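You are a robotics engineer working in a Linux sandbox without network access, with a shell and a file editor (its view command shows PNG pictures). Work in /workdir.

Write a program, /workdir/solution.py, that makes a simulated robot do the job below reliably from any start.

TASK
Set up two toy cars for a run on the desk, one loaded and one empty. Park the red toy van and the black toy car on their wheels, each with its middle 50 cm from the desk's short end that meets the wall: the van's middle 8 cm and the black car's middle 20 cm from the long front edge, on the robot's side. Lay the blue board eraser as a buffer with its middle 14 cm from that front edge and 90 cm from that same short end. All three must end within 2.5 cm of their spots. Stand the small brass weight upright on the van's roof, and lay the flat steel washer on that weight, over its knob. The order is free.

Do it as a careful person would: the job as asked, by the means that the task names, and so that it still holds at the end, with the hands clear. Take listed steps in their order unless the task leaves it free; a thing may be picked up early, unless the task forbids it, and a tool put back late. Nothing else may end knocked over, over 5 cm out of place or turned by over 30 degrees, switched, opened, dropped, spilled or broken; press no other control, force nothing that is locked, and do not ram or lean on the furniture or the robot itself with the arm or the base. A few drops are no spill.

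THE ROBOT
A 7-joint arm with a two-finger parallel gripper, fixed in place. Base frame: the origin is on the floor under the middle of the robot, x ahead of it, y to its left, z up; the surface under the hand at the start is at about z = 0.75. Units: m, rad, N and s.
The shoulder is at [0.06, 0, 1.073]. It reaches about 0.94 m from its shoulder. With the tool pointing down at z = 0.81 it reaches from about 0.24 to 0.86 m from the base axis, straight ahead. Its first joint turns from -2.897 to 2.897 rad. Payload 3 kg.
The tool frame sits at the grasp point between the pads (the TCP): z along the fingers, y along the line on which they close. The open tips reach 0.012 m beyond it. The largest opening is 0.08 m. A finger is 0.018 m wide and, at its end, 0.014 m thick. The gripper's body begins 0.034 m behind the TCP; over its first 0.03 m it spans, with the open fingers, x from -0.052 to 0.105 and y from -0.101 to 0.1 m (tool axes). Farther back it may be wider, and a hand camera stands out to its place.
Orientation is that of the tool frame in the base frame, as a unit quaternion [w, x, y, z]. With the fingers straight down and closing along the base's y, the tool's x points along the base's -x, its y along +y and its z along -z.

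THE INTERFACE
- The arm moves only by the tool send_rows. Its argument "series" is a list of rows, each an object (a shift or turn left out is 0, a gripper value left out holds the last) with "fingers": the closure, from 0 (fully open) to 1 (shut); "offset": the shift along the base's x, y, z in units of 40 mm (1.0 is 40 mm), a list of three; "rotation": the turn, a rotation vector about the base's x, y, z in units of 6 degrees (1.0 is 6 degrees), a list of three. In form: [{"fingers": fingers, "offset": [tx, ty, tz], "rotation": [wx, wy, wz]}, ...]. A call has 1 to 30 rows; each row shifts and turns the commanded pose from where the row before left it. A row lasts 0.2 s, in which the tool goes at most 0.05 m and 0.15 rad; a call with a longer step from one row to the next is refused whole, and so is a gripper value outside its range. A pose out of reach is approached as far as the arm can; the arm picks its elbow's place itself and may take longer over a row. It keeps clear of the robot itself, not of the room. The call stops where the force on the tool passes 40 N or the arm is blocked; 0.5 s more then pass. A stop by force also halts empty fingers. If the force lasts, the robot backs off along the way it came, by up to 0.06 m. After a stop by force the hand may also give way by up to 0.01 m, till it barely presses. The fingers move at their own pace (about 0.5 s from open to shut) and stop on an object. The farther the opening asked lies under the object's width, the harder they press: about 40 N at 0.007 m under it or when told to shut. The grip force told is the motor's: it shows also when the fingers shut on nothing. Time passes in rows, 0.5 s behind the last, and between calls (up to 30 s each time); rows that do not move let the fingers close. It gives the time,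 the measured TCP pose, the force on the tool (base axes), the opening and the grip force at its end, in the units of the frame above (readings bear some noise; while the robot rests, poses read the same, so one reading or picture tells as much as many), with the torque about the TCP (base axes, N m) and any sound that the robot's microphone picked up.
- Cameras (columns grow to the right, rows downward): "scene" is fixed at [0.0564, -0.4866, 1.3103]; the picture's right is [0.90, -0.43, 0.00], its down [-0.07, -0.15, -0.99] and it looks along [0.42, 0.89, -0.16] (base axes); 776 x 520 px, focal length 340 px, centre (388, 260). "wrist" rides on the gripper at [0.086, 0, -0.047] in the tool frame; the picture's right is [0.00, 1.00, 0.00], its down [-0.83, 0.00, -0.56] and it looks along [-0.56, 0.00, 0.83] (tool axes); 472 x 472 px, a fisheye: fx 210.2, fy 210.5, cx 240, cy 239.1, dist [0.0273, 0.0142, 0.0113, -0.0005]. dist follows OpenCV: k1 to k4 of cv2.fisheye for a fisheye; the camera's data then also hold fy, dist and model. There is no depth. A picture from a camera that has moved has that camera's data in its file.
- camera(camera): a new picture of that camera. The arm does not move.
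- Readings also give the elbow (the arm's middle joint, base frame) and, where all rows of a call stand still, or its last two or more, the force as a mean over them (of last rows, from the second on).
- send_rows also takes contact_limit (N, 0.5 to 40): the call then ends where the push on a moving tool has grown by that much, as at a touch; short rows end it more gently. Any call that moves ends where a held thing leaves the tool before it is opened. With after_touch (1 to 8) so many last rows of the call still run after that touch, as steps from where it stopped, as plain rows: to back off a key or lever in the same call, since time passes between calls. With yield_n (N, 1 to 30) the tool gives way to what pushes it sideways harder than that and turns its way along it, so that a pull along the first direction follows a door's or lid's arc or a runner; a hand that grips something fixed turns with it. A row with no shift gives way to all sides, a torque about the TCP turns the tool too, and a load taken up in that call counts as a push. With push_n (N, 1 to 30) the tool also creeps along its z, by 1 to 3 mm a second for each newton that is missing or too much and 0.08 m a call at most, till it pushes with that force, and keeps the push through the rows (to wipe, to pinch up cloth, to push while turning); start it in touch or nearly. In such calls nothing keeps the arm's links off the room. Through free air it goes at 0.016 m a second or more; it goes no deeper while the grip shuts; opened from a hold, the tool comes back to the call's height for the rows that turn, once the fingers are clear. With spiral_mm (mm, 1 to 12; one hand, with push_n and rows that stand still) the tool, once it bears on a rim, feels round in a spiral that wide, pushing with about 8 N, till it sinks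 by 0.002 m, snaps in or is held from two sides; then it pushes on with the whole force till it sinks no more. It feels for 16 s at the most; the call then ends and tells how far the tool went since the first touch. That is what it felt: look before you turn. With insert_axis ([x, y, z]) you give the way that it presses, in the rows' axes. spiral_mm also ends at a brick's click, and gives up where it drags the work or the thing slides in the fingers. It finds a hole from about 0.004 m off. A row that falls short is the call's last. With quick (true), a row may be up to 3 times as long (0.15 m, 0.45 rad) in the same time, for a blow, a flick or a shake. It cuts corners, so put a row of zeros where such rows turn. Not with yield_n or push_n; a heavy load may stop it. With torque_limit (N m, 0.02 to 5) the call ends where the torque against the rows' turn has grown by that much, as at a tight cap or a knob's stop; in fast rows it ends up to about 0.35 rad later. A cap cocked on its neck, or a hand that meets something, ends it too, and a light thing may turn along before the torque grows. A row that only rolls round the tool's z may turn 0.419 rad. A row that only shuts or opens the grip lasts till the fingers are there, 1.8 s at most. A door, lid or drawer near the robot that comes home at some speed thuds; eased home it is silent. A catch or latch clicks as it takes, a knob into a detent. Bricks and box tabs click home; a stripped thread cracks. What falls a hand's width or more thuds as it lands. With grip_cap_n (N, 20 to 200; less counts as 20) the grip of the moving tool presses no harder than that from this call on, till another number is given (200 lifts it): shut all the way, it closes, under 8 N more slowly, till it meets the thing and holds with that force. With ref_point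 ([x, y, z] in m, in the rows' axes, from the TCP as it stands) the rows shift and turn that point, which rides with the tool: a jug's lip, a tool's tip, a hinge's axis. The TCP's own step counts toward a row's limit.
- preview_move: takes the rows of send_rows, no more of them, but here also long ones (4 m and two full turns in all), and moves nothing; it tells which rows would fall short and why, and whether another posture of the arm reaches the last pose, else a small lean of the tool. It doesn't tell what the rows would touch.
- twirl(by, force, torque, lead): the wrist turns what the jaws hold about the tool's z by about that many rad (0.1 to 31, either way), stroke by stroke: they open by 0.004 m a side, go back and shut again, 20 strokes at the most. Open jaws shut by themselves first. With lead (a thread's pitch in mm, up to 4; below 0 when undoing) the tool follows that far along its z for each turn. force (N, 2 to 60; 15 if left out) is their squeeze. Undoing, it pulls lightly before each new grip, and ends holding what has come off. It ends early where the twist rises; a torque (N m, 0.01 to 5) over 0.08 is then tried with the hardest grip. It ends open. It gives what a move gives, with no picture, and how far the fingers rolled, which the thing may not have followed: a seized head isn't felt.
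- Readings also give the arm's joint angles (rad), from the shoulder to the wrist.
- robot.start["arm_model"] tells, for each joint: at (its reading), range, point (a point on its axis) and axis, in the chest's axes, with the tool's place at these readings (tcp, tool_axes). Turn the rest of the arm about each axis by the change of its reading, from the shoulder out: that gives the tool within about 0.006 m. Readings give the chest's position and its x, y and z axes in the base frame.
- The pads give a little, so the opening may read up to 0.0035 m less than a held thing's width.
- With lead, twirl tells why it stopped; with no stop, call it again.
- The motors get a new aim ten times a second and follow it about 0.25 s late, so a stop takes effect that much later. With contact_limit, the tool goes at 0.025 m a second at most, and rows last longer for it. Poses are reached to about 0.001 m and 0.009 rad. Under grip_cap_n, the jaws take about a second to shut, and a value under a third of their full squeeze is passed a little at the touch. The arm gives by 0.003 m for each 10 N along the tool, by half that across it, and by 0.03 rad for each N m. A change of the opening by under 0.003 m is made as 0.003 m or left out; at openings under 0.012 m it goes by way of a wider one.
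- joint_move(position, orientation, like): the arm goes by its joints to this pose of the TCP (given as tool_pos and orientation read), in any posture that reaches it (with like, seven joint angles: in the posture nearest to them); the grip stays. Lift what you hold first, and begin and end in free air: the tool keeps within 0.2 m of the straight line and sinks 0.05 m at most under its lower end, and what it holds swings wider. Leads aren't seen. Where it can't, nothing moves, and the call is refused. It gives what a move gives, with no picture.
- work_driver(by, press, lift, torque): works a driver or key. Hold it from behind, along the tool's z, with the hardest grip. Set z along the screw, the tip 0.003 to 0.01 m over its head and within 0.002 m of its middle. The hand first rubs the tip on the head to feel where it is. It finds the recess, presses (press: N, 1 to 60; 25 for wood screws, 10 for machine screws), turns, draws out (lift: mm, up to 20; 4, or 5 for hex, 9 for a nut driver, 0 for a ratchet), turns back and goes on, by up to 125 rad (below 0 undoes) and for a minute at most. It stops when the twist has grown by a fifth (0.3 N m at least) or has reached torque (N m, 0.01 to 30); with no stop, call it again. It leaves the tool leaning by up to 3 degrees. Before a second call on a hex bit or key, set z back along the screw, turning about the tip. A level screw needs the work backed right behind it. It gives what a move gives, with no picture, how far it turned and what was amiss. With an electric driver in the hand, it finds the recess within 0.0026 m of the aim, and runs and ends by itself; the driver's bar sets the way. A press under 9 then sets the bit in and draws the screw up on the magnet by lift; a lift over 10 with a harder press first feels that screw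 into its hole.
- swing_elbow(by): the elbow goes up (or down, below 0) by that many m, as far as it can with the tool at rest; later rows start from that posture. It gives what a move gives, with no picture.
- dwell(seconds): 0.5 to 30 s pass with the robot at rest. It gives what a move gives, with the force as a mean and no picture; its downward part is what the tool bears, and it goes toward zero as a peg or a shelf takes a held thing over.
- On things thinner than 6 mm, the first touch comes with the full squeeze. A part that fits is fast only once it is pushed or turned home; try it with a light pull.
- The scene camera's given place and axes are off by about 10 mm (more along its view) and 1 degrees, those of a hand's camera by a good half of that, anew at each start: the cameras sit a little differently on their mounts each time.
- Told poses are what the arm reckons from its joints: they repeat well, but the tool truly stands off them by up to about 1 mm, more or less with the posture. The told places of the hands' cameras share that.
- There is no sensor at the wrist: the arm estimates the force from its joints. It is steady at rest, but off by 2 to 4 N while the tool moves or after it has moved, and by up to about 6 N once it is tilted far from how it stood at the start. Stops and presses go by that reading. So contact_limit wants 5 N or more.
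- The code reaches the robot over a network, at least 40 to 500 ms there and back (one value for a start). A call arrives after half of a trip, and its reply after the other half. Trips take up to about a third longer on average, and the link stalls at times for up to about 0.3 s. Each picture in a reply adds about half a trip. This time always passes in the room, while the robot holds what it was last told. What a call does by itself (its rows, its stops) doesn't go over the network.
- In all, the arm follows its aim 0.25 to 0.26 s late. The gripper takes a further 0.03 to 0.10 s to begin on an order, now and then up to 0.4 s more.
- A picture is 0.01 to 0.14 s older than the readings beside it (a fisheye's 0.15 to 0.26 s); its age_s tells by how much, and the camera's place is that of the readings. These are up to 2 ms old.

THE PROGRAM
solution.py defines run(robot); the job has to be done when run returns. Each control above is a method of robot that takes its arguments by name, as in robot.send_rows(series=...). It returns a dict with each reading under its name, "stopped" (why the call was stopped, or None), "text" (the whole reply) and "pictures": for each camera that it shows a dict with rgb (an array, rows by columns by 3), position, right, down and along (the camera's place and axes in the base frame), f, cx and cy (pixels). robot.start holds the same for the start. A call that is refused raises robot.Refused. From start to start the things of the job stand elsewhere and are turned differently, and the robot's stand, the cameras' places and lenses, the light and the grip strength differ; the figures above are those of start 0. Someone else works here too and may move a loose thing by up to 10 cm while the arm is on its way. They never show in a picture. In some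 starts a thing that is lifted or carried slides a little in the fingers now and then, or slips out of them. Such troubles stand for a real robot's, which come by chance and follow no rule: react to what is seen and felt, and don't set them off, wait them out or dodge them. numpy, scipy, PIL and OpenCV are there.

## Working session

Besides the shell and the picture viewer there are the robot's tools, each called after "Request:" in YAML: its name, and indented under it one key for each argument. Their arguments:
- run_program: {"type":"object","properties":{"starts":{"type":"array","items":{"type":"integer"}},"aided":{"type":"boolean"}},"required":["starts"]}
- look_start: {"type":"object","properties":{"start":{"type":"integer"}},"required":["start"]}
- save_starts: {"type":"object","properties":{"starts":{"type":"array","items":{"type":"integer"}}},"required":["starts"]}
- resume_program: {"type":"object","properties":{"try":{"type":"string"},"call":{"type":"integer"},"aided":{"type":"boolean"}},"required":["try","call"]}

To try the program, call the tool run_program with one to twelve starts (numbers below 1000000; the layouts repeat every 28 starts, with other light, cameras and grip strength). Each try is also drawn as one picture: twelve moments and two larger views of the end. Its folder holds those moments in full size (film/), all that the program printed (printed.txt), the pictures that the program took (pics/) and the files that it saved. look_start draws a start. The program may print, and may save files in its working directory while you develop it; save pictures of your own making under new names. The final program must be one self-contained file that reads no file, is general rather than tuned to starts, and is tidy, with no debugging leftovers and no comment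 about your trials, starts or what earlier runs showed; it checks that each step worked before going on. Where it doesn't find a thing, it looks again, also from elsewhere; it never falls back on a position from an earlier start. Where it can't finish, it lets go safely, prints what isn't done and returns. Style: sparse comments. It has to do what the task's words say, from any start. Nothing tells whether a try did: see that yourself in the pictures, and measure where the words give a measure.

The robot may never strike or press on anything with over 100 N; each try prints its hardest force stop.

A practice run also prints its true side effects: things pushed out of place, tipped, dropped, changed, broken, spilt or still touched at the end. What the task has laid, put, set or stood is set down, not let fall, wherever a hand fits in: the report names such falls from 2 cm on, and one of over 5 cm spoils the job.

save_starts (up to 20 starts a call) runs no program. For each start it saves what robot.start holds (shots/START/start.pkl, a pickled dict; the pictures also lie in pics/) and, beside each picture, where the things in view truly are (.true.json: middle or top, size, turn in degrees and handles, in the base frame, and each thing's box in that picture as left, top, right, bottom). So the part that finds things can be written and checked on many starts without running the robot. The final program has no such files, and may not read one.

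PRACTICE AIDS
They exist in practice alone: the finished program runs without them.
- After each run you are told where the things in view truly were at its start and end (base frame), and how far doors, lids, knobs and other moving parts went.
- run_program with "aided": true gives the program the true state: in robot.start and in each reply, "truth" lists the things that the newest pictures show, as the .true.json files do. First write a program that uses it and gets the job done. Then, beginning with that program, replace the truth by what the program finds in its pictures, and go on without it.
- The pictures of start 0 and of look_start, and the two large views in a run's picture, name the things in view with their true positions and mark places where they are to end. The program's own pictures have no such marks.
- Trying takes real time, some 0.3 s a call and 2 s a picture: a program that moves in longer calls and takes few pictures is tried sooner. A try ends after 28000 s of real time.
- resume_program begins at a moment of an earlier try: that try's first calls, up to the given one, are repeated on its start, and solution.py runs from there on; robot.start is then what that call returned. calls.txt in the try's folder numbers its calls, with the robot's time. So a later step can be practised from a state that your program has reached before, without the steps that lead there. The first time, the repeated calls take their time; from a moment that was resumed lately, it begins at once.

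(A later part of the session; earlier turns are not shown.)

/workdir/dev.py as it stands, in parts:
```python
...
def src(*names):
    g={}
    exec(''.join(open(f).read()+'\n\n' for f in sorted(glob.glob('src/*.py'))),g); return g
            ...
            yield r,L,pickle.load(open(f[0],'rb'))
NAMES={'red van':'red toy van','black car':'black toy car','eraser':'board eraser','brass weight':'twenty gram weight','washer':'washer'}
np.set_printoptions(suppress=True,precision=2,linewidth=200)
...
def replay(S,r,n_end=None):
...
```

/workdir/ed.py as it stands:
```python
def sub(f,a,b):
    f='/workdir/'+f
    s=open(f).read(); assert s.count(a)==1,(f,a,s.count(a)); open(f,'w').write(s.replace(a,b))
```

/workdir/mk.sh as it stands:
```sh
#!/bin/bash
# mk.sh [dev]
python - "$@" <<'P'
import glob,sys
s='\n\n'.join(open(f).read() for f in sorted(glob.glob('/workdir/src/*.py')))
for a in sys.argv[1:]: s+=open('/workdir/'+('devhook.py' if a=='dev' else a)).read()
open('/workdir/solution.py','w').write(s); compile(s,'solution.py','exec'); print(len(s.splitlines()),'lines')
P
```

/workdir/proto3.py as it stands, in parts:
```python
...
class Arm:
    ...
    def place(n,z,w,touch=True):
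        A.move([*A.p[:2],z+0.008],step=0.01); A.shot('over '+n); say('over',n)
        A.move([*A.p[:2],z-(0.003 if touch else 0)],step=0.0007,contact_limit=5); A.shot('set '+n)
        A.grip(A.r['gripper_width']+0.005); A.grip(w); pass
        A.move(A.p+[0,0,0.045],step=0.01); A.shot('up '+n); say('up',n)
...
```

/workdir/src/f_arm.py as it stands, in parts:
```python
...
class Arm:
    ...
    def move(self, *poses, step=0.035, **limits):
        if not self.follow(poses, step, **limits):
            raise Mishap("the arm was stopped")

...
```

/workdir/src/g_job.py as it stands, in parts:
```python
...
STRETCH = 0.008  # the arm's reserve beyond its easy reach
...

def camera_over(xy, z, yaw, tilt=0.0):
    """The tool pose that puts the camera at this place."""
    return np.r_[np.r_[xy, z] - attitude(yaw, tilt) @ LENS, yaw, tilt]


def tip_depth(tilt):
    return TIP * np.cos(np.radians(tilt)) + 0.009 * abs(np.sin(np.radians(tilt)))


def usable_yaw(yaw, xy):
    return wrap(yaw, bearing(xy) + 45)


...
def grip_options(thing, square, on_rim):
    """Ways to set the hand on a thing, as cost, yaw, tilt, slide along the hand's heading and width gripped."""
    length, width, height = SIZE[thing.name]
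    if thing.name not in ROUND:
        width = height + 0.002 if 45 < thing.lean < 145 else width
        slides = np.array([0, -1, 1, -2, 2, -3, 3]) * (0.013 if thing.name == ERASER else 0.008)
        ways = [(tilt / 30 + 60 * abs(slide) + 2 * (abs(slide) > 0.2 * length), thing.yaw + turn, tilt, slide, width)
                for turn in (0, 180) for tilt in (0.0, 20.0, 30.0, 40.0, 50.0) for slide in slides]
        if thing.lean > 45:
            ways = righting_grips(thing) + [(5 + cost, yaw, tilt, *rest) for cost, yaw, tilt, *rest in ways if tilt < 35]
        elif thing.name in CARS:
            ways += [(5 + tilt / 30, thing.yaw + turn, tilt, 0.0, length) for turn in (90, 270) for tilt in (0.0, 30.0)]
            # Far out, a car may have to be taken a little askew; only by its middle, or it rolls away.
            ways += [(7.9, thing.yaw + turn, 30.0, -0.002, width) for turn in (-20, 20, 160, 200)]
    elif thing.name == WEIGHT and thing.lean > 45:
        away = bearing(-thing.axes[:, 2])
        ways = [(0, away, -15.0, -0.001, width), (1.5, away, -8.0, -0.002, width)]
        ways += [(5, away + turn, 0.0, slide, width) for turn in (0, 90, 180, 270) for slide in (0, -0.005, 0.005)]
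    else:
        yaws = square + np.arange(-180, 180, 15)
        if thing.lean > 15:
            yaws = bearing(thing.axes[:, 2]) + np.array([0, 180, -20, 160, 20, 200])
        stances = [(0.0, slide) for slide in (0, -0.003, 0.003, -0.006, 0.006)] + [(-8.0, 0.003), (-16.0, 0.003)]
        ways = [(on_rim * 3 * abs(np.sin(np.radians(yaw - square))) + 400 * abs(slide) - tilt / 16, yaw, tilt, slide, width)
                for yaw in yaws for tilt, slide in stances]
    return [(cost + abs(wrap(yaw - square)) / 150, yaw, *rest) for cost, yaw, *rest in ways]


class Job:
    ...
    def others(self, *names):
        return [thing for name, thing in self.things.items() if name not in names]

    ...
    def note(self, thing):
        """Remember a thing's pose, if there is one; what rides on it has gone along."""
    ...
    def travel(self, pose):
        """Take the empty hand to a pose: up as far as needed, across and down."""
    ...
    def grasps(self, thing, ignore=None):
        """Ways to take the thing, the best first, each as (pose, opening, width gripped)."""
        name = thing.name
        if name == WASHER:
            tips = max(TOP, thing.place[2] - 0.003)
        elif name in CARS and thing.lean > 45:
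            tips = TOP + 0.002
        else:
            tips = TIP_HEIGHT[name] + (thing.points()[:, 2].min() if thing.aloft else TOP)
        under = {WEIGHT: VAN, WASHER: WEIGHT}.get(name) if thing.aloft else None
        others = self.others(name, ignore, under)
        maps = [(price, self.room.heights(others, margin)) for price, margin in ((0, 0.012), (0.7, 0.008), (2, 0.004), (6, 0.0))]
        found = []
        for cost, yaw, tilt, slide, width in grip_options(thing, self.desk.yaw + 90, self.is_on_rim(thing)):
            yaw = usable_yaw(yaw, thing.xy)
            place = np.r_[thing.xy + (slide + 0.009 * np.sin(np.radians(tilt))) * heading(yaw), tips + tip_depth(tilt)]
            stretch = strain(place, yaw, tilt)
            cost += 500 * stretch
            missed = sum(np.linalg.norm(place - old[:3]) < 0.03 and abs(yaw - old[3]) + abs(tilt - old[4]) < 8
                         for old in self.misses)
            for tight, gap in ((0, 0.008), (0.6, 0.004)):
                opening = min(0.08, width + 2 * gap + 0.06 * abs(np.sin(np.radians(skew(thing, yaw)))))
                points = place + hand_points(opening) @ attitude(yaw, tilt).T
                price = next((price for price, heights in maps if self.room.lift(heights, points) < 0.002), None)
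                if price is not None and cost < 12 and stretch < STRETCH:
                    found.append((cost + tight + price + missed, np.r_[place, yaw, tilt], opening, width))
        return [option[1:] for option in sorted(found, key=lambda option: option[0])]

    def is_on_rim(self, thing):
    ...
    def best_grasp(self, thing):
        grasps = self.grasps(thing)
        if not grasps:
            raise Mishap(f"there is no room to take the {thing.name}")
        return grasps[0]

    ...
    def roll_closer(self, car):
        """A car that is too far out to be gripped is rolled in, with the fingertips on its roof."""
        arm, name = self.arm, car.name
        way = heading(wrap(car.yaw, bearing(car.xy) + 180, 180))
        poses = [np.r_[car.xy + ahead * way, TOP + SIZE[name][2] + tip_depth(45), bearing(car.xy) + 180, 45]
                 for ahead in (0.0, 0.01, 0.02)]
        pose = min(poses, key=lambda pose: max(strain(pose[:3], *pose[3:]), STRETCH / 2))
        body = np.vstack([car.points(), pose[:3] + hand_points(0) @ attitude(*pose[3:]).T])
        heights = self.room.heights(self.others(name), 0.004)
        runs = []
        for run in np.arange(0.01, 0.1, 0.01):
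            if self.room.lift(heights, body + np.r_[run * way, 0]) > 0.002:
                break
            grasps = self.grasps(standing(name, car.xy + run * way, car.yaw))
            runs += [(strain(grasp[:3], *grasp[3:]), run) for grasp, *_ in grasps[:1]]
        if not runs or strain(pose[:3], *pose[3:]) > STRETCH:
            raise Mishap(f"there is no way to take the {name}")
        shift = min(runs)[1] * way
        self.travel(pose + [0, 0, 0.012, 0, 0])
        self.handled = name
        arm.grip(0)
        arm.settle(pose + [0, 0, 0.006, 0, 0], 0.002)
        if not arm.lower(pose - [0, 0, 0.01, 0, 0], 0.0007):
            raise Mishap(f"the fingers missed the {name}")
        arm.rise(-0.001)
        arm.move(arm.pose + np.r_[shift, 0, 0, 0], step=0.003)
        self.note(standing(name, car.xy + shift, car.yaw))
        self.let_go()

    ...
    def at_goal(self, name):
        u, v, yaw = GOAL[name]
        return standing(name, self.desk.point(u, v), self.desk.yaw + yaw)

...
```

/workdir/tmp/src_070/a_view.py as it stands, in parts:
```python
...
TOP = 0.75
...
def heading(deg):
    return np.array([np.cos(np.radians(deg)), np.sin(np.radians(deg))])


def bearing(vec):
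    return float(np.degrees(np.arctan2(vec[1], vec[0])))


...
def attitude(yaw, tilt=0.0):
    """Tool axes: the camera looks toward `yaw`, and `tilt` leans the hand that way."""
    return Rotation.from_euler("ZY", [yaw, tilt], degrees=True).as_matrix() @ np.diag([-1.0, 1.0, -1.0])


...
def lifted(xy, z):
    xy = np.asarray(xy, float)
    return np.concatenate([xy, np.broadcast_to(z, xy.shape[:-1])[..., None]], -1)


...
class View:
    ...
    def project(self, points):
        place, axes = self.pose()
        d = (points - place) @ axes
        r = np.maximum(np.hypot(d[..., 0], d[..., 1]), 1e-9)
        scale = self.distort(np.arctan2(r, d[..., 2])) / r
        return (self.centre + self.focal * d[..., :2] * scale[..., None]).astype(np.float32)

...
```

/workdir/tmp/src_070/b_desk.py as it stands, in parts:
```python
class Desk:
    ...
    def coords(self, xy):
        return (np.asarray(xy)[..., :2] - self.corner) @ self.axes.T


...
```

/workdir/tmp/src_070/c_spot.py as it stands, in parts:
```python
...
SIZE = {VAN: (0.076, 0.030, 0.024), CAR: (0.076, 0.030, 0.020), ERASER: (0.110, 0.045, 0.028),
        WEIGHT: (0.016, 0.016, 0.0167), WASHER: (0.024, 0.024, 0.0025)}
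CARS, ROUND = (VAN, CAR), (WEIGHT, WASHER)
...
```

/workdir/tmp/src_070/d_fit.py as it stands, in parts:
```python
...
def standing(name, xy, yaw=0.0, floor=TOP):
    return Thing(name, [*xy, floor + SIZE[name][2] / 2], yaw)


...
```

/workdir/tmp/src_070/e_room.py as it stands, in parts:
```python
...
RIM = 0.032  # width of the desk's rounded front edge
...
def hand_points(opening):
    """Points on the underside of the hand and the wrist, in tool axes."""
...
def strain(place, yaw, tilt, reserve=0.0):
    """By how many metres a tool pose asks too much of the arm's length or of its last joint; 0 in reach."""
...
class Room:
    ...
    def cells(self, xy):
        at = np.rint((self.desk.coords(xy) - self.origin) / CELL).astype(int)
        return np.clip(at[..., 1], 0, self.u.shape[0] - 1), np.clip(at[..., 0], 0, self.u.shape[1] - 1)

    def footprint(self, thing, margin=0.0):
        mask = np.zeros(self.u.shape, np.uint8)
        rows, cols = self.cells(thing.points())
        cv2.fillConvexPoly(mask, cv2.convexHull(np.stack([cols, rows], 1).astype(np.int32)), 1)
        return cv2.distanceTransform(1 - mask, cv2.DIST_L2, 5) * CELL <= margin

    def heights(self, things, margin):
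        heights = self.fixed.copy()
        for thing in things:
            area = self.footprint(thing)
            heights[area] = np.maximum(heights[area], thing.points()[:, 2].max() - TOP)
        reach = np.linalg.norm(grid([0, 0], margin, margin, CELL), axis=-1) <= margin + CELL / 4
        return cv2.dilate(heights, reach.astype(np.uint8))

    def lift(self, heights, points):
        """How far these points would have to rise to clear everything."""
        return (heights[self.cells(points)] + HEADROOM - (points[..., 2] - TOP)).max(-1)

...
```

View /workdir/tmp/w.png

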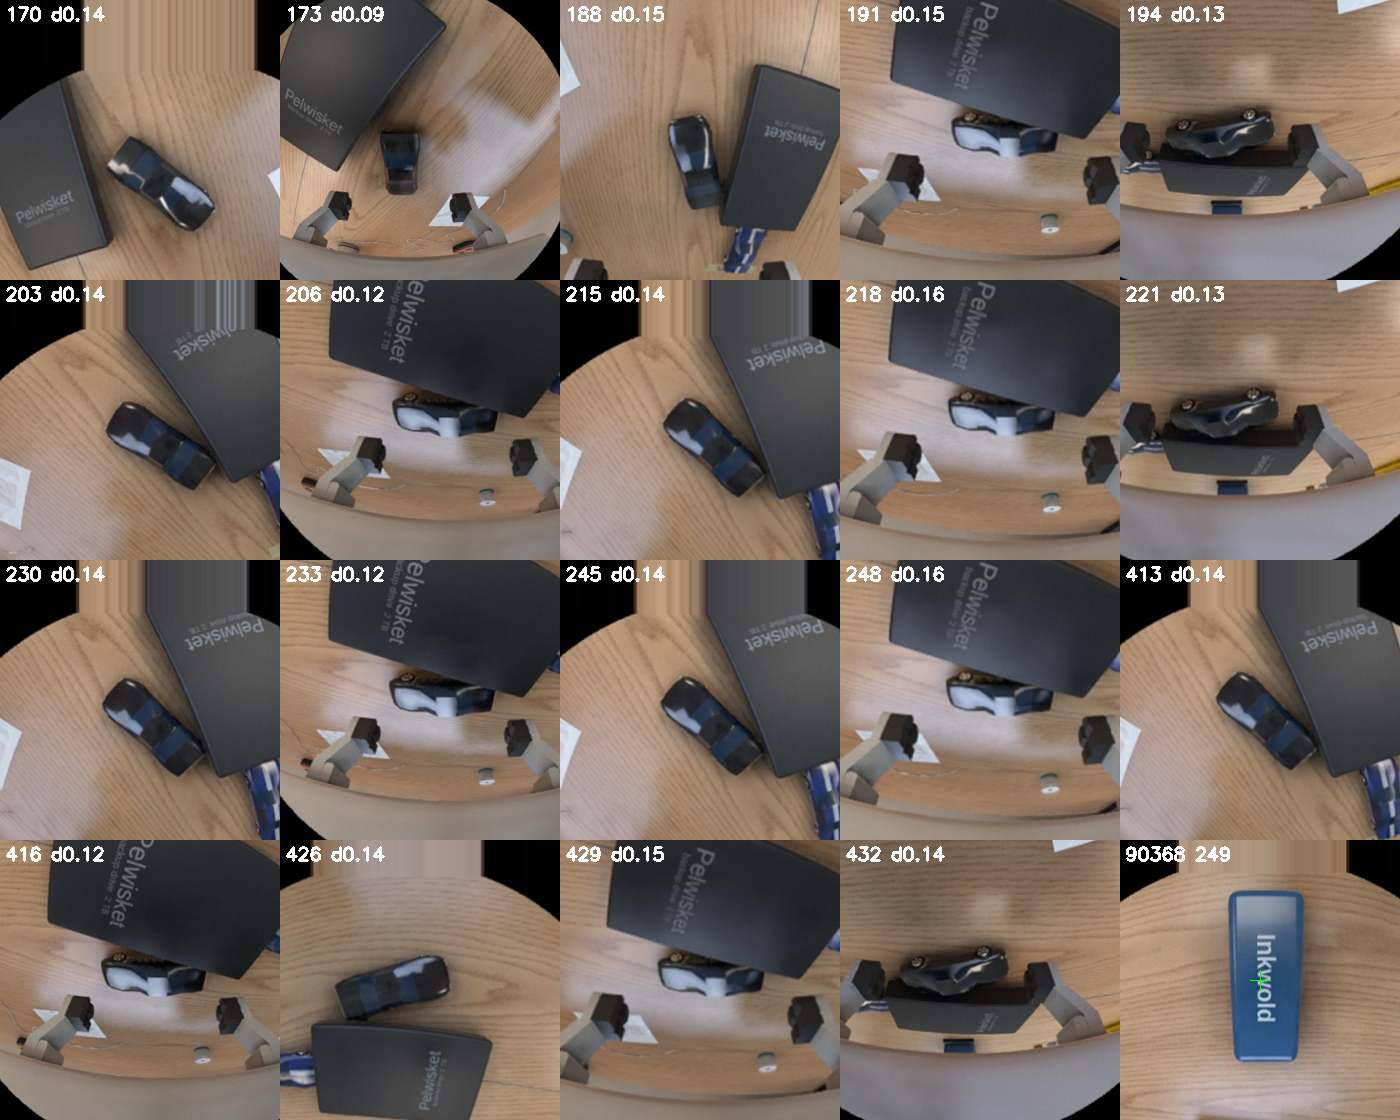

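```bash
cd /workdir && cat src/e_room.py; cat exp_11.py; sed -n 170,235p runs/072_start90252/calls.txt | tr '\n' ';'
```

```text
CELL = 0.004
CLUTTER = 0.025
WALL = 0.5
HEADROOM = 0.006
CARRY = 0.012
CRUISE = 0.975
RIM = 0.032  # width of the desk's rounded front edge


def span(a, b, step):
    return np.linspace(a, b, int(np.ceil(abs(b - a) / step)) + 1)


def hand_points(opening):
    """Points on the underside of the hand and the wrist, in tool axes."""
    parts = [corners([-0.032, 0, 0.032], span(-0.102, 0.102, 0.016), [-0.034]),
             corners([-0.032, 0.032], span(-0.102, 0.102, 0.03), [-0.07, -0.1]),
             corners(span(0.05, 0.105, 0.015), [-0.016, 0, 0.016], [-0.034]),
             corners([-0.052], span(-0.05, 0.05, 0.02), [-0.055, -0.1]),
             disc(0.05, -0.13)[::2], disc(0.085, -0.17)[::2], disc(0.065, -0.22)[::2], disc(0.055, -0.28)[::2]]
    for side in (-1, 1):
        parts.append(corners([-0.009, 0, 0.009], side * (opening / 2 + np.array([0, 0.007, 0.014])), [TIP]))
        parts.append(corners([-0.011, 0, 0.011], [side * (opening / 2 + 0.026)], [-0.015]))
    return np.vstack(parts)


def strain(place, yaw, tilt, reserve=0.0):
    """By how many metres a tool pose asks too much of the arm's length or of its last joint; 0 in reach."""
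    along = attitude(yaw, tilt)[:, 2]
    wrist = place - 0.207 * along
    radial = np.arctan2(wrist[..., 1], wrist[..., 0])
    arm = wrist - lifted(0.06 * np.stack([np.cos(radial), np.sin(radial)], -1), 1.073)
    length = np.hypot(arm @ along, np.linalg.norm(np.cross(arm, along), axis=-1) - 0.088)
    twist = np.abs(yaw - np.degrees(radial) - 45) - 160
    return np.maximum(length + reserve - 0.708, 0) + np.maximum(0.3 - length, 0) + 0.002 * np.maximum(twist, 0)


def overreaches(start, end):
    """Whether the straight way between two poses asks more of the arm than its ends do."""
    strains = [strain(pose[:3], *pose[3:]) for pose in np.linspace(start, end, 25)]
    return max(strains) > max(strains[0], strains[-1]) + 0.001


class Room:
    """Heights over the desk: its clutter as surveyed, and the job's things as last seen."""

    def __init__(self, desk, views):
        self.desk = desk
        self.points = grid(desk.point(0.76, 0.28), 0.76, 0.44, CELL, desk.yaw)
        self.origin = desk.coords(self.points[0, 0])
        self.u, self.v = np.moveaxis(desk.coords(self.points), -1, 0)
        wood = [ramp(np.abs(v.red), 0.2, 0.1) * ramp(np.abs(v.yellow), 0.3, 0.15) * v.plain() for v in views]
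        clutter = ~(fuse(views, wood, self.points, TOP + 0.003, 2.0) > 0.25) & (self.v > RIM + 0.004) & (self.u > 0.04)
        may_rise = ndimage.binary_dilation(clutter, iterations=3) | (self.v > 0.5)
        self.fixed = np.maximum(np.where(clutter, CLUTTER, -1), self.carve(views, may_rise)).astype(np.float32)
        self.fixed[self.u < 0.02] = WALL

    def carve(self, views, may_rise):
        """Tall things are dark: keep the places in the air that look dark from every side."""
        darks = [cv2.morphologyEx((v.light < -0.45).astype(np.float32), cv2.MORPH_CLOSE, np.ones((9, 9))) for v in views]
        levels = np.arange(0.05, 0.2, 0.01)
        solid = []
        for level in levels:
            seen = dark = 0
            for view, image in zip(views, darks):
                value, clear = np.moveaxis(view.sample(np.dstack([image, view.clear]), lifted(self.points, TOP + level)), -1, 0)
                seen, dark = seen + (clear > 0.99), dark + (clear > 0.99) * value
            solid.append((seen >= 3) & (dark > 0.85 * seen) & may_rise & (self.v > 0.1))
        labels, _ = ndimage.label(ndimage.binary_opening(np.array(solid), np.ones((3, 3, 3))))
        # A small patch afloat is only where dark things line up.
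        real = np.bincount(labels.ravel()) >= 150
        real[labels[0]] = True
        return np.where(real[labels] & (labels > 0), levels[:, None, None] + 0.01, -1).max(0)

    def erase(self, thing):
        """Take one of the job's things out of the fixed clutter."""
        self.fixed[self.footprint(thing, 0.005)] = -1
        clutter = self.fixed > 0
        self.fixed[self.footprint(thing, 0.014) & ~ndimage.binary_opening(clutter, np.ones((3, 3)))] = -1

    def cells(self, xy):
        at = np.rint((self.desk.coords(xy) - self.origin) / CELL).astype(int)
        return np.clip(at[..., 1], 0, self.u.shape[0] - 1), np.clip(at[..., 0], 0, self.u.shape[1] - 1)

    def footprint(self, thing, margin=0.0):
        mask = np.zeros(self.u.shape, np.uint8)
        rows, cols = self.cells(thing.points())
        cv2.fillConvexPoly(mask, cv2.convexHull(np.stack([cols, rows], 1).astype(np.int32)), 1)
        return cv2.distanceTransform(1 - mask, cv2.DIST_L2, 5) * CELL <= margin

    def heights(self, things, margin):
        heights = self.fixed.copy()
        for thing in things:
            area = self.footprint(thing)
            heights[area] = np.maximum(heights[area], thing.points()[:, 2].max() - TOP)
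        reach = np.linalg.norm(grid([0, 0], margin, margin, CELL), axis=-1) <= margin + CELL / 4
        return cv2.dilate(heights, reach.astype(np.uint8))

    def lift(self, heights, points):
        """How far these points would have to rise to clear everything."""
        return (heights[self.cells(points)] + HEADROOM - (points[..., 2] - TOP)).max(-1)

    def route(self, things, body, start, end, rolls):
        """Tool poses that take the hand and its load low over the desk, from just above `start` to above `end`."""
        yaw, tilt = start[3:]
        above = max(0, start[2] + (body @ attitude(yaw, tilt)[2]).min() - TOP)
        place = start[:3] - [0, 0, above]
        step = 2 * CELL
        here, there = self.desk.coords(place), self.desk.coords(end)
        low = np.floor((np.minimum(np.minimum(here, there) - 0.15, [9, 0.04]) - here) / step)
        high = np.ceil((np.maximum(here, there) + 0.15 - here) / step)
        lattice = here + step * np.stack(np.meshgrid(np.arange(low[0], high[0] + 1), np.arange(low[1], high[1] + 1)), -1)
        xy, v = self.desk.corner + lattice @ self.desk.axes, lattice[..., 1]
        turns = round((end[3] - yaw) / 15)
        yaws = yaw + 15.0 * np.arange(min(turns, 0) - 6, max(turns, 0) + 7)
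        maps = [np.pad(self.heights(things, margin), 100, mode="edge") for margin in (0.004, 0.016)]
        row, col = np.rint((lattice[0, 0] - self.origin)[::-1] / CELL).astype(int) + 100
        lifts = np.full((2, len(yaws), *v.shape), CARRY)
        costs = np.zeros(lifts.shape[1:])
        for k, angle in enumerate(yaws):
            points = body @ attitude(angle, tilt).T
            shifts = np.rint(points[:, :2] @ self.desk.axes.T / CELL).astype(int) + [col, row]
            for (c, r), z in zip(shifts, points[:, 2] + place[2] - TOP):
                for lift, heights in zip(lifts[:, k], maps):
                    np.maximum(lift, heights[r:r + 2 * len(v):2, c:c + 2 * v.shape[1]:2] + HEADROOM - z, out=lift)
            askew = abs(np.sin(np.radians(angle - self.desk.yaw))) * rolls
            costs[k] = 1 + askew + (6 + 6 * askew) * ramp(v, 0.085, 0.03) + 3000 * strain(lifted(xy, place[2]), angle, tilt)
        first = (6 - min(turns, 0), -int(low[1]), -int(low[0]))
        lifts[0][first] = CARRY + above
        extra = (lifts - CARRY) / 0.02
        costs += 4 * extra[0] + extra[0] ** 2 + 1.5 * extra[1]
        last = (first[0] + turns, *np.rint((there - lattice[0, 0])[::-1] / step).astype(int))
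        k, r, c = cheapest_way(costs, first, last)
        way = np.column_stack([xy[r, c], ndimage.maximum_filter1d(lifts[0][k, r, c], 5), yaws[k]])
        way = np.vstack([way[:1], ndimage.uniform_filter1d(way, 3, axis=0), [*end[:2], way[-1, 2], end[3]]])
        way[0, 2] = way[1, 2]
        return np.column_stack([way + [0, 0, place[2], 0], np.full(len(way), tilt)])


def cheapest_way(costs, first, last):
    """Indices of the cheapest chain of neighbouring cells through layers of cost."""
    index = np.arange(costs.size).reshape(costs.shape)
    links = [(index[:-1], index[1:], 1.5), (index[:, :-1], index[:, 1:], 1.0), (index[:, :, :-1], index[:, :, 1:], 1.0),
             (index[:, :-1, :-1], index[:, 1:, 1:], 1.42), (index[:, :-1, 1:], index[:, 1:, :-1], 1.42)]
    a, b, length = (np.concatenate([np.broadcast_to(link[i], link[0].shape).ravel() for link in links]) for i in range(3))
    graph = csr_matrix((length * (costs.flat[a] + costs.flat[b]), (a, b)), (costs.size,) * 2)
    previous = dijkstra(graph, directed=False, indices=index[last], return_predecessors=True)[1]
    chain = [index[first]]
    while chain[-1] != index[last]:
        chain.append(previous[chain[-1]])
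    return np.unravel_index(chain, costs.shape)


import pickle as _pk
def _job(robot, name):
    r = robot.send_rows(series=[{}]); robot.start = r
    job = Job(robot); robot.job = job
    D = _pk.load(open('/workdir/runs/%s/dev.pkl' % name, 'rb'))
    job.arm.mount[:] = D['mount']; job.arm.shifts = [D['shift']] * 12
    job.desk = Desk(*D['desk'])
    room = job.room = Room.__new__(Room); room.desk = job.desk
    room.points = grid(job.desk.point(0.76, 0.28), 0.76, 0.44, CELL, job.desk.yaw)
    room.origin = job.desk.coords(room.points[0, 0]); room.u, room.v = np.moveaxis(job.desk.coords(room.points), -1, 0); room.fixed = D['fixed']
    for u in (0.5, 0.9): job.overlook(job.desk.point(u, 0.14), job.desk.yaw + 90)
    for n in ORDER:
        T = _spy.T[_NAMES[n]]; job.things[n] = Thing(n, T['centre'], T['yaw'] * (n not in ROUND))
    return job

def _truth(tag):
    T = _spy.T[_NAMES[CAR]]; xy = np.array(T['centre'][:2])
    print('  ##', tag, T['centre'], 'off %.0f' % wrap(bearing(xy) - T['yaw'], period=180), 'tilt', T['tilt'], 'r %.3f' % np.linalg.norm(xy))
def _get(job):
    for k in range(5):
        try:
            car = job.examine(CAR); _truth('try')
            if job.grasps(car):
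                hold = job.pick(car); job.arm.look(); T = _spy.T[_NAMES[CAR]]
                print('  ## picked skew %.0f' % skew(car, job.arm.yaw), 'true middle', np.round((T['centre'] - job.arm.place) @ job.arm.axes * 1000, 1), 'yaw', wrap(T['yaw'] - job.arm.yaw, period=180))
                return hold
            job.roll_closer(car)
        except Mishap as e:
            print('  ## mishap', e); job.let_go()
            if 'not found' in str(e) or 'no way' in str(e): return
def _stage(job, hold, off, far, side):
    arm = job.arm; yaw = side + 180 - off
    for r in np.arange(0.93, 0.7, -0.005):
        pose = hold.pose(r * heading(side), TOP, yaw, arm.tilt)
        if strain(pose[:3], *pose[3:]) == 0: break
    job.carry(hold, pose); job.set_down(hold, pose)
    car = job.examine(CAR); way = heading(wrap(car.yaw, bearing(car.xy), 180))
    run = next(d for d in np.arange(0, 0.2, 0.002) if np.linalg.norm(car.xy + d * way) > far)
    pose = np.r_[car.xy - 0.015 * way, TOP + SIZE[CAR][2] + tip_depth(45), bearing(car.xy) + 180, 45]
    job.travel(pose + [0, 0, 0.012, 0, 0]); arm.grip(0); arm.lower(pose - [0, 0, 0.01, 0, 0], 0.0007); arm.rise(-0.001)
    arm.move(arm.pose + np.r_[run * way, 0, 0, 0], step=0.003); job.note(standing(CAR, car.xy + run * way, car.yaw)); job.let_go()
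    job.overlook(job.desk.point(0.9, 0.14), job.desk.yaw + 90)
def run(robot):
    job = _job(robot, '051_start70029')
    for off, far, side in [(15, 0.962, 13), (35, 0.952, 15), (47, 0.92, 16), (48, 0.955, 16), (60, 0.93, 16), (68, 0.90, 16), (-20, 0.955, 11), (75, 0.905, 16)]:
        hold = _get(job)
        if not hold: print('gave up'); break
        print('  ## STAGE', off, far)
        try: _stage(job, hold, off, far, side)
        except Mishap as e: print('  ## staging', e); job.let_go()
    print('last', bool(_get(job))); job.let_go()
170 349.1 s camera;171 352.9 s send_rows;172 354.4 s send_rows;173 354.5 s camera;174 356.7 s send_rows;175 358.0 s send_rows;176 359.0 s send_rows;177 360.1 s send_rows;178 362.1 s send_rows;179 363.7 s send_rows;180 365.0 s send_rows;181 366.8 s send_rows;182 368.8 s send_rows;183 369.8 s send_rows;184 371.7 s send_rows;185 373.3 s send_rows;186 374.6 s send_rows;187 381.1 s send_rows;188 381.2 s camera;189 385.5 s send_rows;190 386.7 s send_rows;191 386.9 s camera;192 393.0 s send_rows;193 394.2 s send_rows;194 394.4 s camera;195 397.9 s send_rows;196 404.4 s send_rows;197 405.3 s swing_elbow;198 405.4 s camera;199 406.8 s send_rows;200 409.3 s send_rows;201 410.2 s swing_elbow;202 412.5 s send_rows;203 412.7 s camera;204 416.1 s send_rows;205 417.6 s send_rows;206 417.7 s camera;207 419.1 s send_rows;208 420.6 s send_rows;209 421.9 s send_rows;210 423.0 s send_rows;211 424.8 s send_rows;212 426.1 s send_rows;213 427.4 s send_rows;214 429.7 s send_rows;215 429.8 s camera;216 433.2 s send_rows;217 434.4 s send_rows;218 434.6 s camera;219 440.7 s send_rows;220 442.0 s send_rows;221 442.1 s camera;222 445.6 s send_rows;223 451.9 s send_rows;224 452.8 s swing_elbow;225 452.9 s camera;226 454.3 s send_rows;227 457.0 s send_rows;228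 458.3 s swing_elbow;229 460.6 s send_rows;230 460.7 s camera;231 464.3 s send_rows;232 465.7 s send_rows;233 465.9 s camera;234 467.2 s send_rows;235 468.6 s send_rows;
```

```bash
cd /workdir && cat > tmp/u1.py <<'E'
import sys; sys.path.insert(0,'.'); sys.path.insert(0,'tmp')
from dev import *
S=src(); job=replay(S,'072_start90252')
pickle.dump(dict(mount=job.mount,desk=(job.desk.__dict__),room={k:v for k,v in job.room.__dict__.items() if k!='desk'}),open('tmp/j90252.pkl','wb'))
P={e[0]:e for e in job.P}
job.misses=[]
for n in list(job.things):
    if n in S['GOAL'] and n!='black car': job.things[n]=job.at_goal(n)
for k in (188,203,215,230,413,426):
    v=job.mk(P[k]); t=S['measure'](S['standing']('black car',[.721,.38],-36),[v],None); print(k,np.round(t.place,4),round(t.yaw,1),round(t.score,2))
job.things['black car']=t
for g in job.grasps(t): print(np.round(g[0],3),g[1:])
H=job.room.heights(job.others('black car'),0.0)
pts=S['grid'](np.array([.72,.38]),0.1,0.1,0.0005,0)
h=H[job.room.cells(pts)]-0.75; im=np.clip(h/0.04*255,0,255).astype(np.uint8); im=cv2.applyColorMap(im,cv2.COLORMAP_VIRIDIS)
v=job.mk(P[426]); px=v.project(np.c_[pts.reshape(-1,2),np.full(pts[...,0].size,0.765)]).reshape(*pts.shape[:2],2).astype(np.float32)
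rgb=cv2.remap(np.ascontiguousarray(P[426][1]['rgb'][:,:,::-1]),px[...,0],px[...,1],1)
f=job.room.footprint(t)[job.room.cells(pts)]
im[f]=im[f]//2+100
cv2.imwrite('tmp/w.png',np.hstack([im,rgb,im//2+rgb//2]))
E
python3 tmp/u1.py
```

```text
188 [0.71 0.38 0.76] -34.3 0.55
203 [0.71 0.38 0.76] -34.6 0.54
215 [0.71 0.38 0.76] -35.2 0.55
230 [0.71 0.38 0.76] -35.3 0.56
413 [0.72 0.38 0.76] -35.7 0.53
426 [0.72 0.38 0.76] -36.1 0.53
[ 0.72  0.38  0.77 53.93  0.  ] (0.08, 0.076)
[ 0.72  0.38  0.77 53.93  0.  ] (0.08, 0.076)
[  0.72   0.38   0.77 233.93   0.  ] (0.08, 0.076)
[  0.72   0.38   0.77 233.93   0.  ] (0.08, 0.076)
```

View /workdir/tmp/w.png

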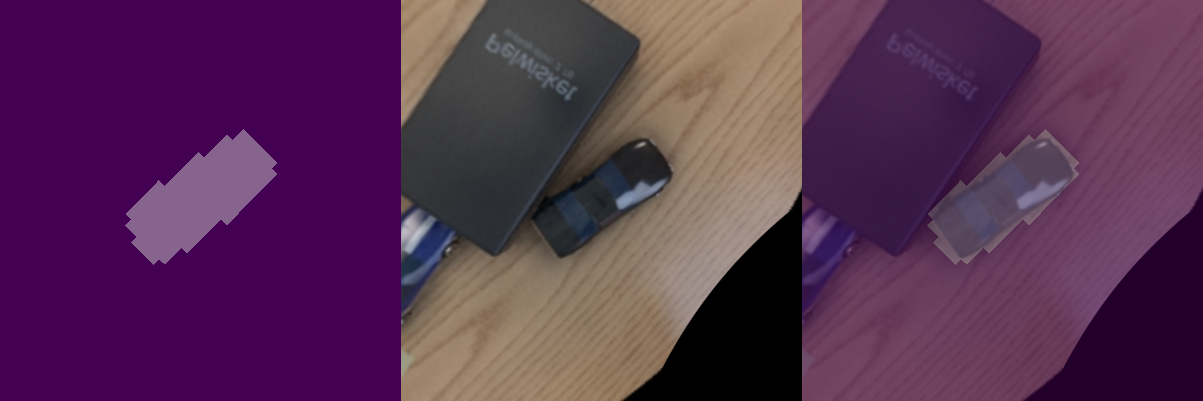

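```bash
cd /workdir && sed -i 's/\]-0.75; im/]; im/; s/^cv2.imwrite.*//' tmp/u1.py && cat >> tmp/u1.py <<'E'
out=np.hstack([im,rgb,im//2+rgb//2])
g=job.grasps(t)[0]; hp=g[0][:3]+S['hand_points'](g[1])@S['attitude'](*g[0][3:]).T
for p in hp[hp[:,2]<0.77]:
    c=((p[:2]-[.62,.28])/0.0005).astype(int)
    for k in range(3): cv2.circle(out,(int(c[0])+401*k,int(c[1])),2,(0,0,255),-1)
print(t.place.tolist(), t.yaw)
cv2.imwrite('tmp/w.png',out)
E
python3 tmp/u1.py | tail -1
```

```text
[0.7208045511108128, 0.3778828295393982, 0.76] -36.06903949932122
```

View /workdir/tmp/w.png

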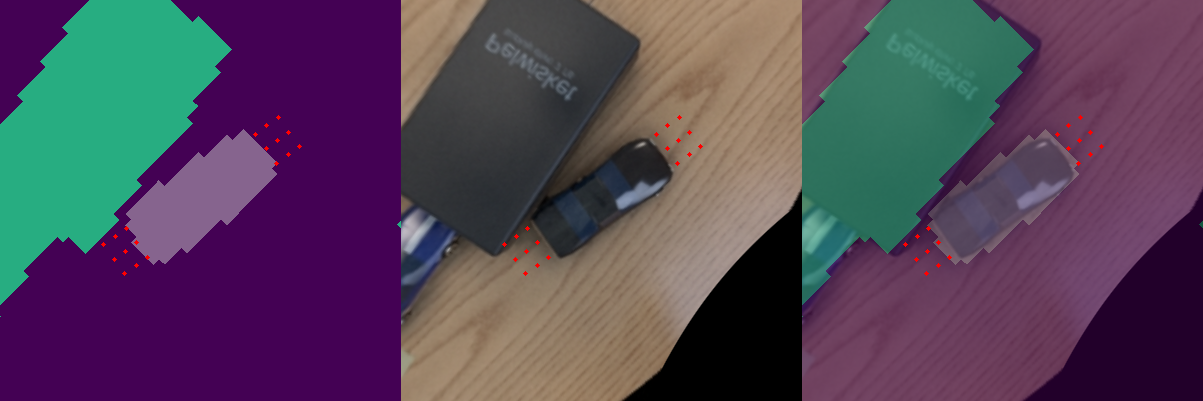

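```bash
cd /workdir && grep -n "grasps\|best_grasp\|roll_closer" src/*.py devhook.py; sed -n 1,40p src/a_view.py; cat devhook.py
```

```text
src/g_job.py:255:            grasps = self.grasps(guess)
src/g_job.py:256:            view = self.look_down(guess, *(grasps[0][0][3:] if grasps else [self.desk.yaw + 90]))
src/g_job.py:269:    def grasps(self, thing, ignore=None):
src/g_job.py:309:    def best_grasp(self, thing):
src/g_job.py:310:        grasps = self.grasps(thing)
src/g_job.py:311:        if not grasps:
src/g_job.py:313:        return grasps[0]
src/g_job.py:317:        pose, opening, width = self.best_grasp(thing)
src/g_job.py:344:    def roll_closer(self, car):
src/g_job.py:357:            grasps = self.grasps(standing(name, car.xy + run * way, car.yaw))
src/g_job.py:358:            runs += [(strain(grasp[:3], *grasp[3:]), run) for grasp, *_ in grasps[:1]]
src/g_job.py:468:        if self.grasps(thing):
src/g_job.py:470:        return next((other for other in self.beside(thing.name) if self.grasps(thing, other.name)), None)
src/g_job.py:475:        start, _, width = self.best_grasp(thing)
src/g_job.py:573:        if name in CARS and thing.lean < 14 and not self.grasps(thing):
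src/g_job.py:574:            return self.roll_closer(thing)
"""Park two toy cars and an eraser on the desk, and load the van with a weight and a washer."""
import itertools

import cv2
import numpy as np
from scipy import ndimage
from scipy.optimize import least_squares, minimize
from scipy.sparse import csr_matrix
from scipy.sparse.csgraph import dijkstra
from scipy.spatial.transform import Rotation

TOP = 0.75
TIP = 0.012
LENS = np.array([0.0857, 0.0, -0.0467])


def heading(deg):
    return np.array([np.cos(np.radians(deg)), np.sin(np.radians(deg))])


def bearing(vec):
    return float(np.degrees(np.arctan2(vec[1], vec[0])))


def wrap(deg, about=0.0, period=360.0):
    return (deg - about + period / 2) % period - period / 2 + about


def attitude(yaw, tilt=0.0):
    """Tool axes: the camera looks toward `yaw`, and `tilt` leans the hand that way."""
    return Rotation.from_euler("ZY", [yaw, tilt], degrees=True).as_matrix() @ np.diag([-1.0, 1.0, -1.0])


def from_quaternion(q):
    return Rotation.from_quat([q[1], q[2], q[3], q[0]]).as_matrix()


def corners(xs, ys, zs):
    return np.array(list(itertools.product(xs, ys, zs)), float)



import sys as _sys, pickle as _pickle, traceback as _tb, time as _time
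_real_run = run
_NAMES = {'red van':'red toy van','black car':'black toy car','eraser':'board eraser','brass weight':'twenty gram weight','washer':'washer'}
class _Spy:
    def __init__(s, robot):
        s._r = robot; s.start = robot.start; s.Refused = robot.Refused; s.log = []; s.T = {}; s.last = robot.start; s.n = 0; s.job = None; s.maxf = 0
        for t in robot.start.get('truth', []): s.T[t['name']] = t
    def __getattr__(s, k):
        f = getattr(s._r, k)
        def g(**kw):
            r = f(**kw); s.n += 1
            for t in r.get('truth', []): s.T[t['name']] = t
            if k == 'camera':
                st = [x.name for x in _tb.extract_stack() if x.name in _TR]
                a = s.job.arm
                s.log.append(dict(tag='/'.join(st[-3:]), pic=r['pictures']['wrist'], truth=r.get('truth', []), all=dict(s.T), pos=s.last['tool_pos'], quat=s.last['orientation'], w=s.last['gripper_width'], yaw=a.yaw, tilt=a.tilt, call=s.n, t=s.last['time_s']))
            elif 'tool_pos' in r:
                q0 = s.last['joint angles']; q1 = r['joint angles']; s.last = r
                if (abs(q0[2]) > 1.4 or abs(q0[4]) > 1.8) != (abs(q1[2]) > 1.4 or abs(q1[4]) > 1.8): print('      WOUND#%d' % s.n, k, r['tool_pos'], r['joint angles'], [x.name for x in _tb.extract_stack() if x.name in _TR][-2:])
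                if r['stopped'] and 'as much as was asked' not in r['stopped']: print('      stop#%d' % s.n, r['stopped'][:90], r['tool_pos'], r['wrist_force'], r['gripper_width'])
                elif r['stopped']: print('      touch#%d' % s.n, [x.name for x in _tb.extract_stack() if x.name in _TR][-1:], 'z%.1f' % ((r['tool_pos'][2] - TOP) * 1000), r['wrist_force'])
                if 'out of reach' in r['text'] and k == 'send_rows': print('      REACH#%d' % s.n, r['tool_pos'], r['joint angles'])
                for key in r:
                    if 'sound' in key or 'hear' in key: print('      SOUND#%d' % s.n, r[key])
            return r
        return g
_TR = 'learn_desk survey find examine sight pick carry set_down release put_aside park load_van crown_weight thread let_go right recheck glance'.split()
def _fmt(x):
    if isinstance(x, Thing):
        s = '%s(%.4f %.4f %.4f y%.0f l%.0f s%.2f)' % (x.name, *x.place, x.yaw, x.lean, x.score)
        T = _spy.T.get(_NAMES[x.name])
        if T: s += '[err %s y%.0f tl%d]' % (np.round((x.place - T['centre']) * 1000, 1), wrap(x.yaw - T['yaw']) * (x.name not in ROUND), T['tilt'])
        return s
    if isinstance(x, np.ndarray): return np.array2string(x, precision=4, suppress_small=True) if x.size < 7 else ''
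    if isinstance(x, (list, tuple)): return '' if len(x) and isinstance(x[0], View) else '(' + ' '.join(map(_fmt, x[:3])) + ')'
    if isinstance(x, View): return ''
    if isinstance(x, Hold): return x.name
    return '%.4g' % x if isinstance(x, float) else str(x)
def _trace(k):
    f = getattr(Job, k)
    def g(self, *a, **kw):
        _spy.job = self; n = _spy.n
        try: r = f(self, *a, **kw)
        except Exception as e:
            print('  #%d-%d %s %s RAISED %r' % (n, _spy.n, k, _fmt(a[0]) if a else '', e)); raise
        r2 = r
        if isinstance(r, Hold): r2 = r.middle
        if k == "has_gone" and not r or k == 'search' and r and len(a) > 2 and np.linalg.norm(r.xy - a[2]) < 0.015: return r
        print('  #%d-%d t%.0f p%d %s %s -> %s | %s w%.4f' % (n, _spy.n, _spy.last['time_s'], len(_spy.log), k, (a[0].name if isinstance(a[0], (Thing, Hold)) else _fmt(a[0])) if a else '', _fmt(r2), _fmt(self.arm.pose) if k in ('pick', 'carry', 'release') else '', self.arm.opening), '%.0fN' % self.arm.reading['finger_force'] if k in ('pick', 'carry') else '')
        return r
    setattr(Job, k, g)
for _k in 'learn_desk search find sight pick carry release put_aside has_gone'.split():
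    if hasattr(Job, _k): _trace(_k)
_seat = Hold.slide
def _s2(self, view):
    r = _seat(self, view); T = _spy.T.get('washer'); print('      slide %.1f mid' % (r * 1000), np.round(self.middle * 1000, 1), T and np.round((T['centre'] - view.tcp) @ view.tool * 1000, 1)); return r
Hold.slide = _s2
_lg = Job.let_go
def _l2(self):
    if _sys.exc_info()[0] not in (None, Mishap): print(_tb.format_exc())
    _lg(self)
Job.let_go = _l2
_wk = Job.work
def _w2(self):
    try: _wk(self)
    except Exception: print('  ' + _tb.format_exc().replace('\n', '\n  ')); raise
Job.work = _w2
_route = Room.route
def _r2(self, *a):
    W = _route(self, *a); uv = self.desk.coords(W[:, :2]); w = W - [0, 0, a[2][2], 0, 0]
    if 'in_the_way' in [x.name for x in _tb.extract_stack()]: return W
    print('      route', ' '.join('(%.2f %.2f h%.0f y%.0f)' % (*uv[i], w[i, 2] * 1000, w[i, 3]) for i in np.linspace(0, len(w) - 1, 7).astype(int)), 'maxlift %.0f n%d' % (w[:, 2].max() * 1000, (w[:, 2] > CARRY + 0.004).sum())); return W
Room.route = _r2
def run(robot):
    global _spy
    _spy = _Spy(robot); o = _sys.stdout; _sys.stdout = open('out.txt', 'w'); t = _time.process_time()
    try: _real_run(_spy)
    except Exception: print(_tb.format_exc())
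    finally:
        j = _spy.job
        _sys.stdout.close(); _sys.stdout = o
        if j is not None and j.desk is not None:
            _pickle.dump(dict(log=_spy.log, mount=j.arm.mount, shift=np.median(j.arm.shifts[:12], 0), desk=(j.desk.corner, j.desk.yaw), fixed=j.room and j.room.fixed), open('dev.pkl', 'wb'))
        L = open('out.txt').read().splitlines()
        print(' / '.join(l for l in L if not l.startswith(' '))[-300:], 't%.0f calls %d pics %d cpu %.0f' % (_spy.last['time_s'], _spy.n, len(_spy.log), _time.process_time() - t))
```

```bash
cd /workdir && python3 - <<'E'
from ed import sub
f='src/g_job.py'
sub(f,'''            ways += [(5 + tilt / 30, thing.yaw + turn, tilt, 0.0, length) for turn in (90, 270) for tilt in (0.0, 30.0)]
''','''            ways += [(5 + tilt / 30 + 200 * abs(slide), thing.yaw + turn, tilt, slide, length)
                     for turn in (90, 270) for tilt in (0.0, 30.0) for slide in (0, -0.005, 0.005)]
''')
sub(f,'''*(grasps[0][0][3:] if grasps''','''*(grasps[0].pose[3:] if grasps''')
sub(f,'''        """Ways to take the thing, the best first, each as (pose, opening, width gripped)."""''','''        """Ways to take the thing, the best first."""''')
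sub(f,'''                    found.append((cost + tight + price + missed, np.r_[place, yaw, tilt], opening, width))
        return [option[1:] for option in sorted(found, key=lambda option: option[0])]
''','''                    found.append(Grasp(cost + tight + price + missed, np.r_[place, yaw, tilt], opening, width))
        return sorted(found, key=lambda grasp: grasp.cost)
''')
sub(f,'''        pose, opening, width = self.best_grasp(thing)
''','''        _, pose, opening, width = self.best_grasp(thing)
''')
sub(f,'''        start, _, width = self.best_grasp(thing)
''','''        _, start, _, width = self.best_grasp(thing)
''')
s=open(f).read()
a=s.index('    def roll_closer'); b=s.index('        self.travel(pose + [0, 0, 0.012, 0, 0])')
s=s[:a]+'''    def rolls(self, car, way):
        """Free runs for a car in this direction, each as cost of the grip at its end, tool pose on the roof and shift."""
        stances = [(0.0, usable_yaw(car.yaw + turn, car.xy), 0.0) for turn in (90, 270)]
        stances += [(ahead, bearing(car.xy) + 180, 45.0) for ahead in (0.0, 0.01, 0.02)]
        poses = [np.r_[car.xy + ahead * way, TOP + SIZE[car.name][2] + tip_depth(tilt), yaw, tilt]
                 for ahead, yaw, tilt in stances]
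        pose = min(poses, key=lambda pose: max(strain(pose[:3], *pose[3:], 0.01), STRETCH))
        bumper = lifted(car.xy + SIZE[car.name][0] / 2 * way + np.outer([-0.008, 0, 0.008], heading(car.yaw + 90)), TOP)
        body = np.vstack([bumper, pose[:3] + hand_points(0) @ attitude(*pose[3:]).T])
        heights = self.room.heights(self.others(car.name), 0.0)
        for run in np.arange(0, 0.1, 0.01):
            shift = np.r_[run * way, 0]
            if strain(pose[:3] + shift, *pose[3:]) > STRETCH:
                return
            if run:
                if self.room.lift(heights, body + shift) > 0.002 or self.desk.coords(bumper + shift)[:, 1].min() < RIM:
                    return
                for grasp in self.grasps(standing(car.name, car.xy + run * way, car.yaw))[:1]:
                    yield grasp.cost + 10 * run, pose, shift

    def helpful_roll(self, car):
        """Where a car is too far out or too hemmed in for the fingers: the roll that frees it best, if any does."""
        cost = min([grasp.cost for grasp in self.grasps(car)], default=np.inf)
        if cost < np.inf and not any(np.linalg.norm(old[:2] - car.xy) < 0.03 for old in self.misses):
            return None
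        rolls = [roll for turn in (0, 180) for roll in self.rolls(car, heading(car.yaw + turn)) if roll[0] < cost - 3]
        return min(rolls, key=lambda roll: roll[0])[1:] if rolls else None

    def roll(self, car, pose, shift):
        """Roll a car with the fingertips on its roof."""
        arm, name = self.arm, car.name
'''+s[b:]
open(f,'w').write(s)
sub(f,'''        arm.move(arm.pose + np.r_[shift, 0, 0, 0], step=0.003)
        self.note(standing(name, car.xy + shift, car.yaw))
''','''        arm.move(arm.pose + np.r_[shift, 0, 0], step=0.003)
        self.note(standing(name, car.xy + shift[:2], car.yaw))
''')
sub(f,'''        if name in CARS and thing.lean < 14 and not self.grasps(thing):
            return self.roll_closer(thing)
''','''        if name in CARS and thing.lean < 14 and (roll := self.helpful_roll(thing)):
            return self.roll(thing, *roll)
''')
sub(f,'''

def camera_over(''','''
Grasp = namedtuple("Grasp", "cost pose opening width")


def camera_over(''')
sub('src/a_view.py','import itertools\n','import itertools\nfrom collections import namedtuple\n')
E
grep -n "def coords" -A4 src/b_desk.py; sed -n 14,24p src/g_job.py; sed -i "s/put_aside has_gone/put_aside has_gone roll/" devhook.py
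cat > tmp/u2.py <<'E'
import sys,time; sys.path.insert(0,'.'); sys.path.insert(0,'tmp')
from dev import *
S=src(); job=replay(S,'072_start90252')
job.misses=[]
for n in list(job.things):
    if n in S['GOAL'] and n!='black car': job.things[n]=job.at_goal(n)
t=job.things['black car']=S['standing']('black car',[.7208,.3779],-36)
np.set_printoptions(precision=3,suppress=True)
for g in job.grasps(t)[:4]: print(g)
print(job.helpful_roll(t))
job.misses=[job.grasps(t)[0].pose]; t0=time.time()
print(job.helpful_roll(t), time.time()-t0)
for turn in (0,180): print([(round(r[0],1),np.round(np.linalg.norm(r[2]),2)) for r in job.rolls(t,S['heading'](t.yaw+turn))])
# far-out cases
job.misses=[]
for off, far, side in [(15, 0.962, 13), (35, 0.952, 15), (47, 0.92, 16), (48, 0.955, 16), (60, 0.93, 16), (68, 0.90, 16), (-20, 0.955, 11), (75, 0.905, 16),(0,.97,12),(0,.98,12)]:
    t=job.things['black car']=S['standing']('black car',far*S['heading'](side),side-off)
    print(off,far,len(job.grasps(t)),job.helpful_roll(t))
E
python3 tmp/u2.py
```

```text
11:    def coords(self, xy):
12-        return (np.asarray(xy)[..., :2] - self.corner) @ self.axes.T
13-
14-
15-def warmth_map(views, points, z):
# Where the camera stands for the survey: u, v and yaw from the front edge's direction.
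SURVEY = ((0.33, 0.20, 110), (0.47, 0.03, 90), (0.55, 0.30, 240), (0.70, 0.03, 90), (0.72, 0.20, 15), (0.92, 0.22, 90),
          (0.95, 0.03, 90), (1.12, 0.03, 70), (1.20, 0.15, 180), (1.00, 0.36, 225), (0.82, 0.38, 255))

Grasp = namedtuple("Grasp", "cost pose opening width")


def camera_over(xy, z, yaw, tilt=0.0):
    """The tool pose that puts the camera at this place."""
    return np.r_[np.r_[xy, z] - attitude(yaw, tilt) @ LENS, yaw, tilt]

Grasp(cost=np.float64(6.761), pose=array([ 0.724,  0.382,  0.765, 54.   ,  0.   ]), opening=0.08, width=0.076)
Grasp(cost=np.float64(7.361), pose=array([ 0.724,  0.382,  0.765, 54.   ,  0.   ]), opening=0.08, width=0.076)
Grasp(cost=np.float64(9.016652061455261), pose=array([  0.724,   0.382,   0.765, 234.   ,   0.   ]), opening=0.08, width=0.076)
Grasp(cost=np.float64(9.61665206145526), pose=array([  0.724,   0.382,   0.765, 234.   ,   0.   ]), opening=0.08, width=0.076)
None
(array([ 0.721,  0.378,  0.782, 54.   ,  0.   ]), array([ 0.049, -0.035,  0.   ])) 1.1488759517669678
[(np.float64(6.7), np.float64(0.01)), (np.float64(5.5), np.float64(0.02)), (np.float64(3.3), np.float64(0.03)), (np.float64(2.2), np.float64(0.04)), (np.float64(2.1), np.float64(0.05)), (np.float64(1.1), np.float64(0.06)), (np.float64(1.2), np.float64(0.07)), (np.float64(1.8), np.float64(0.08)), (np.float64(2.2), np.float64(0.09))]
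[(np.float64(9.2), np.float64(0.01)), (np.float64(9.3), np.float64(0.02)), (np.float64(7.1), np.float64(0.03)), (np.float64(6.2), np.float64(0.04)), (np.float64(6.6), np.float64(0.05)), (np.float64(7.7), np.float64(0.06)), (np.float64(8.8), np.float64(0.07)), (np.float64(12.9), np.float64(0.08))]
15 0.962 10 None
35 0.952 0 (array([  0.91 ,   0.25 ,   0.785, 195.   ,  45.   ]), array([-0.066,  0.024,  0.   ]))
47 0.92 8 None
48 0.955 0 (array([  0.901,   0.274,   0.785, 196.   ,  45.   ]), array([-0.076,  0.048,  0.   ]))
60 0.93 0 (array([  0.894,   0.256,   0.785, 196.   ,  45.   ]), array([-0.065,  0.063,  0.   ]))
68 0.9 8 None
-20 0.955 16 None
75 0.905 6 None
0 0.97 6 None
0 0.98 2 None
```

```bash
cd /workdir && ./mk.sh dev
```

```text
1559 lines
```

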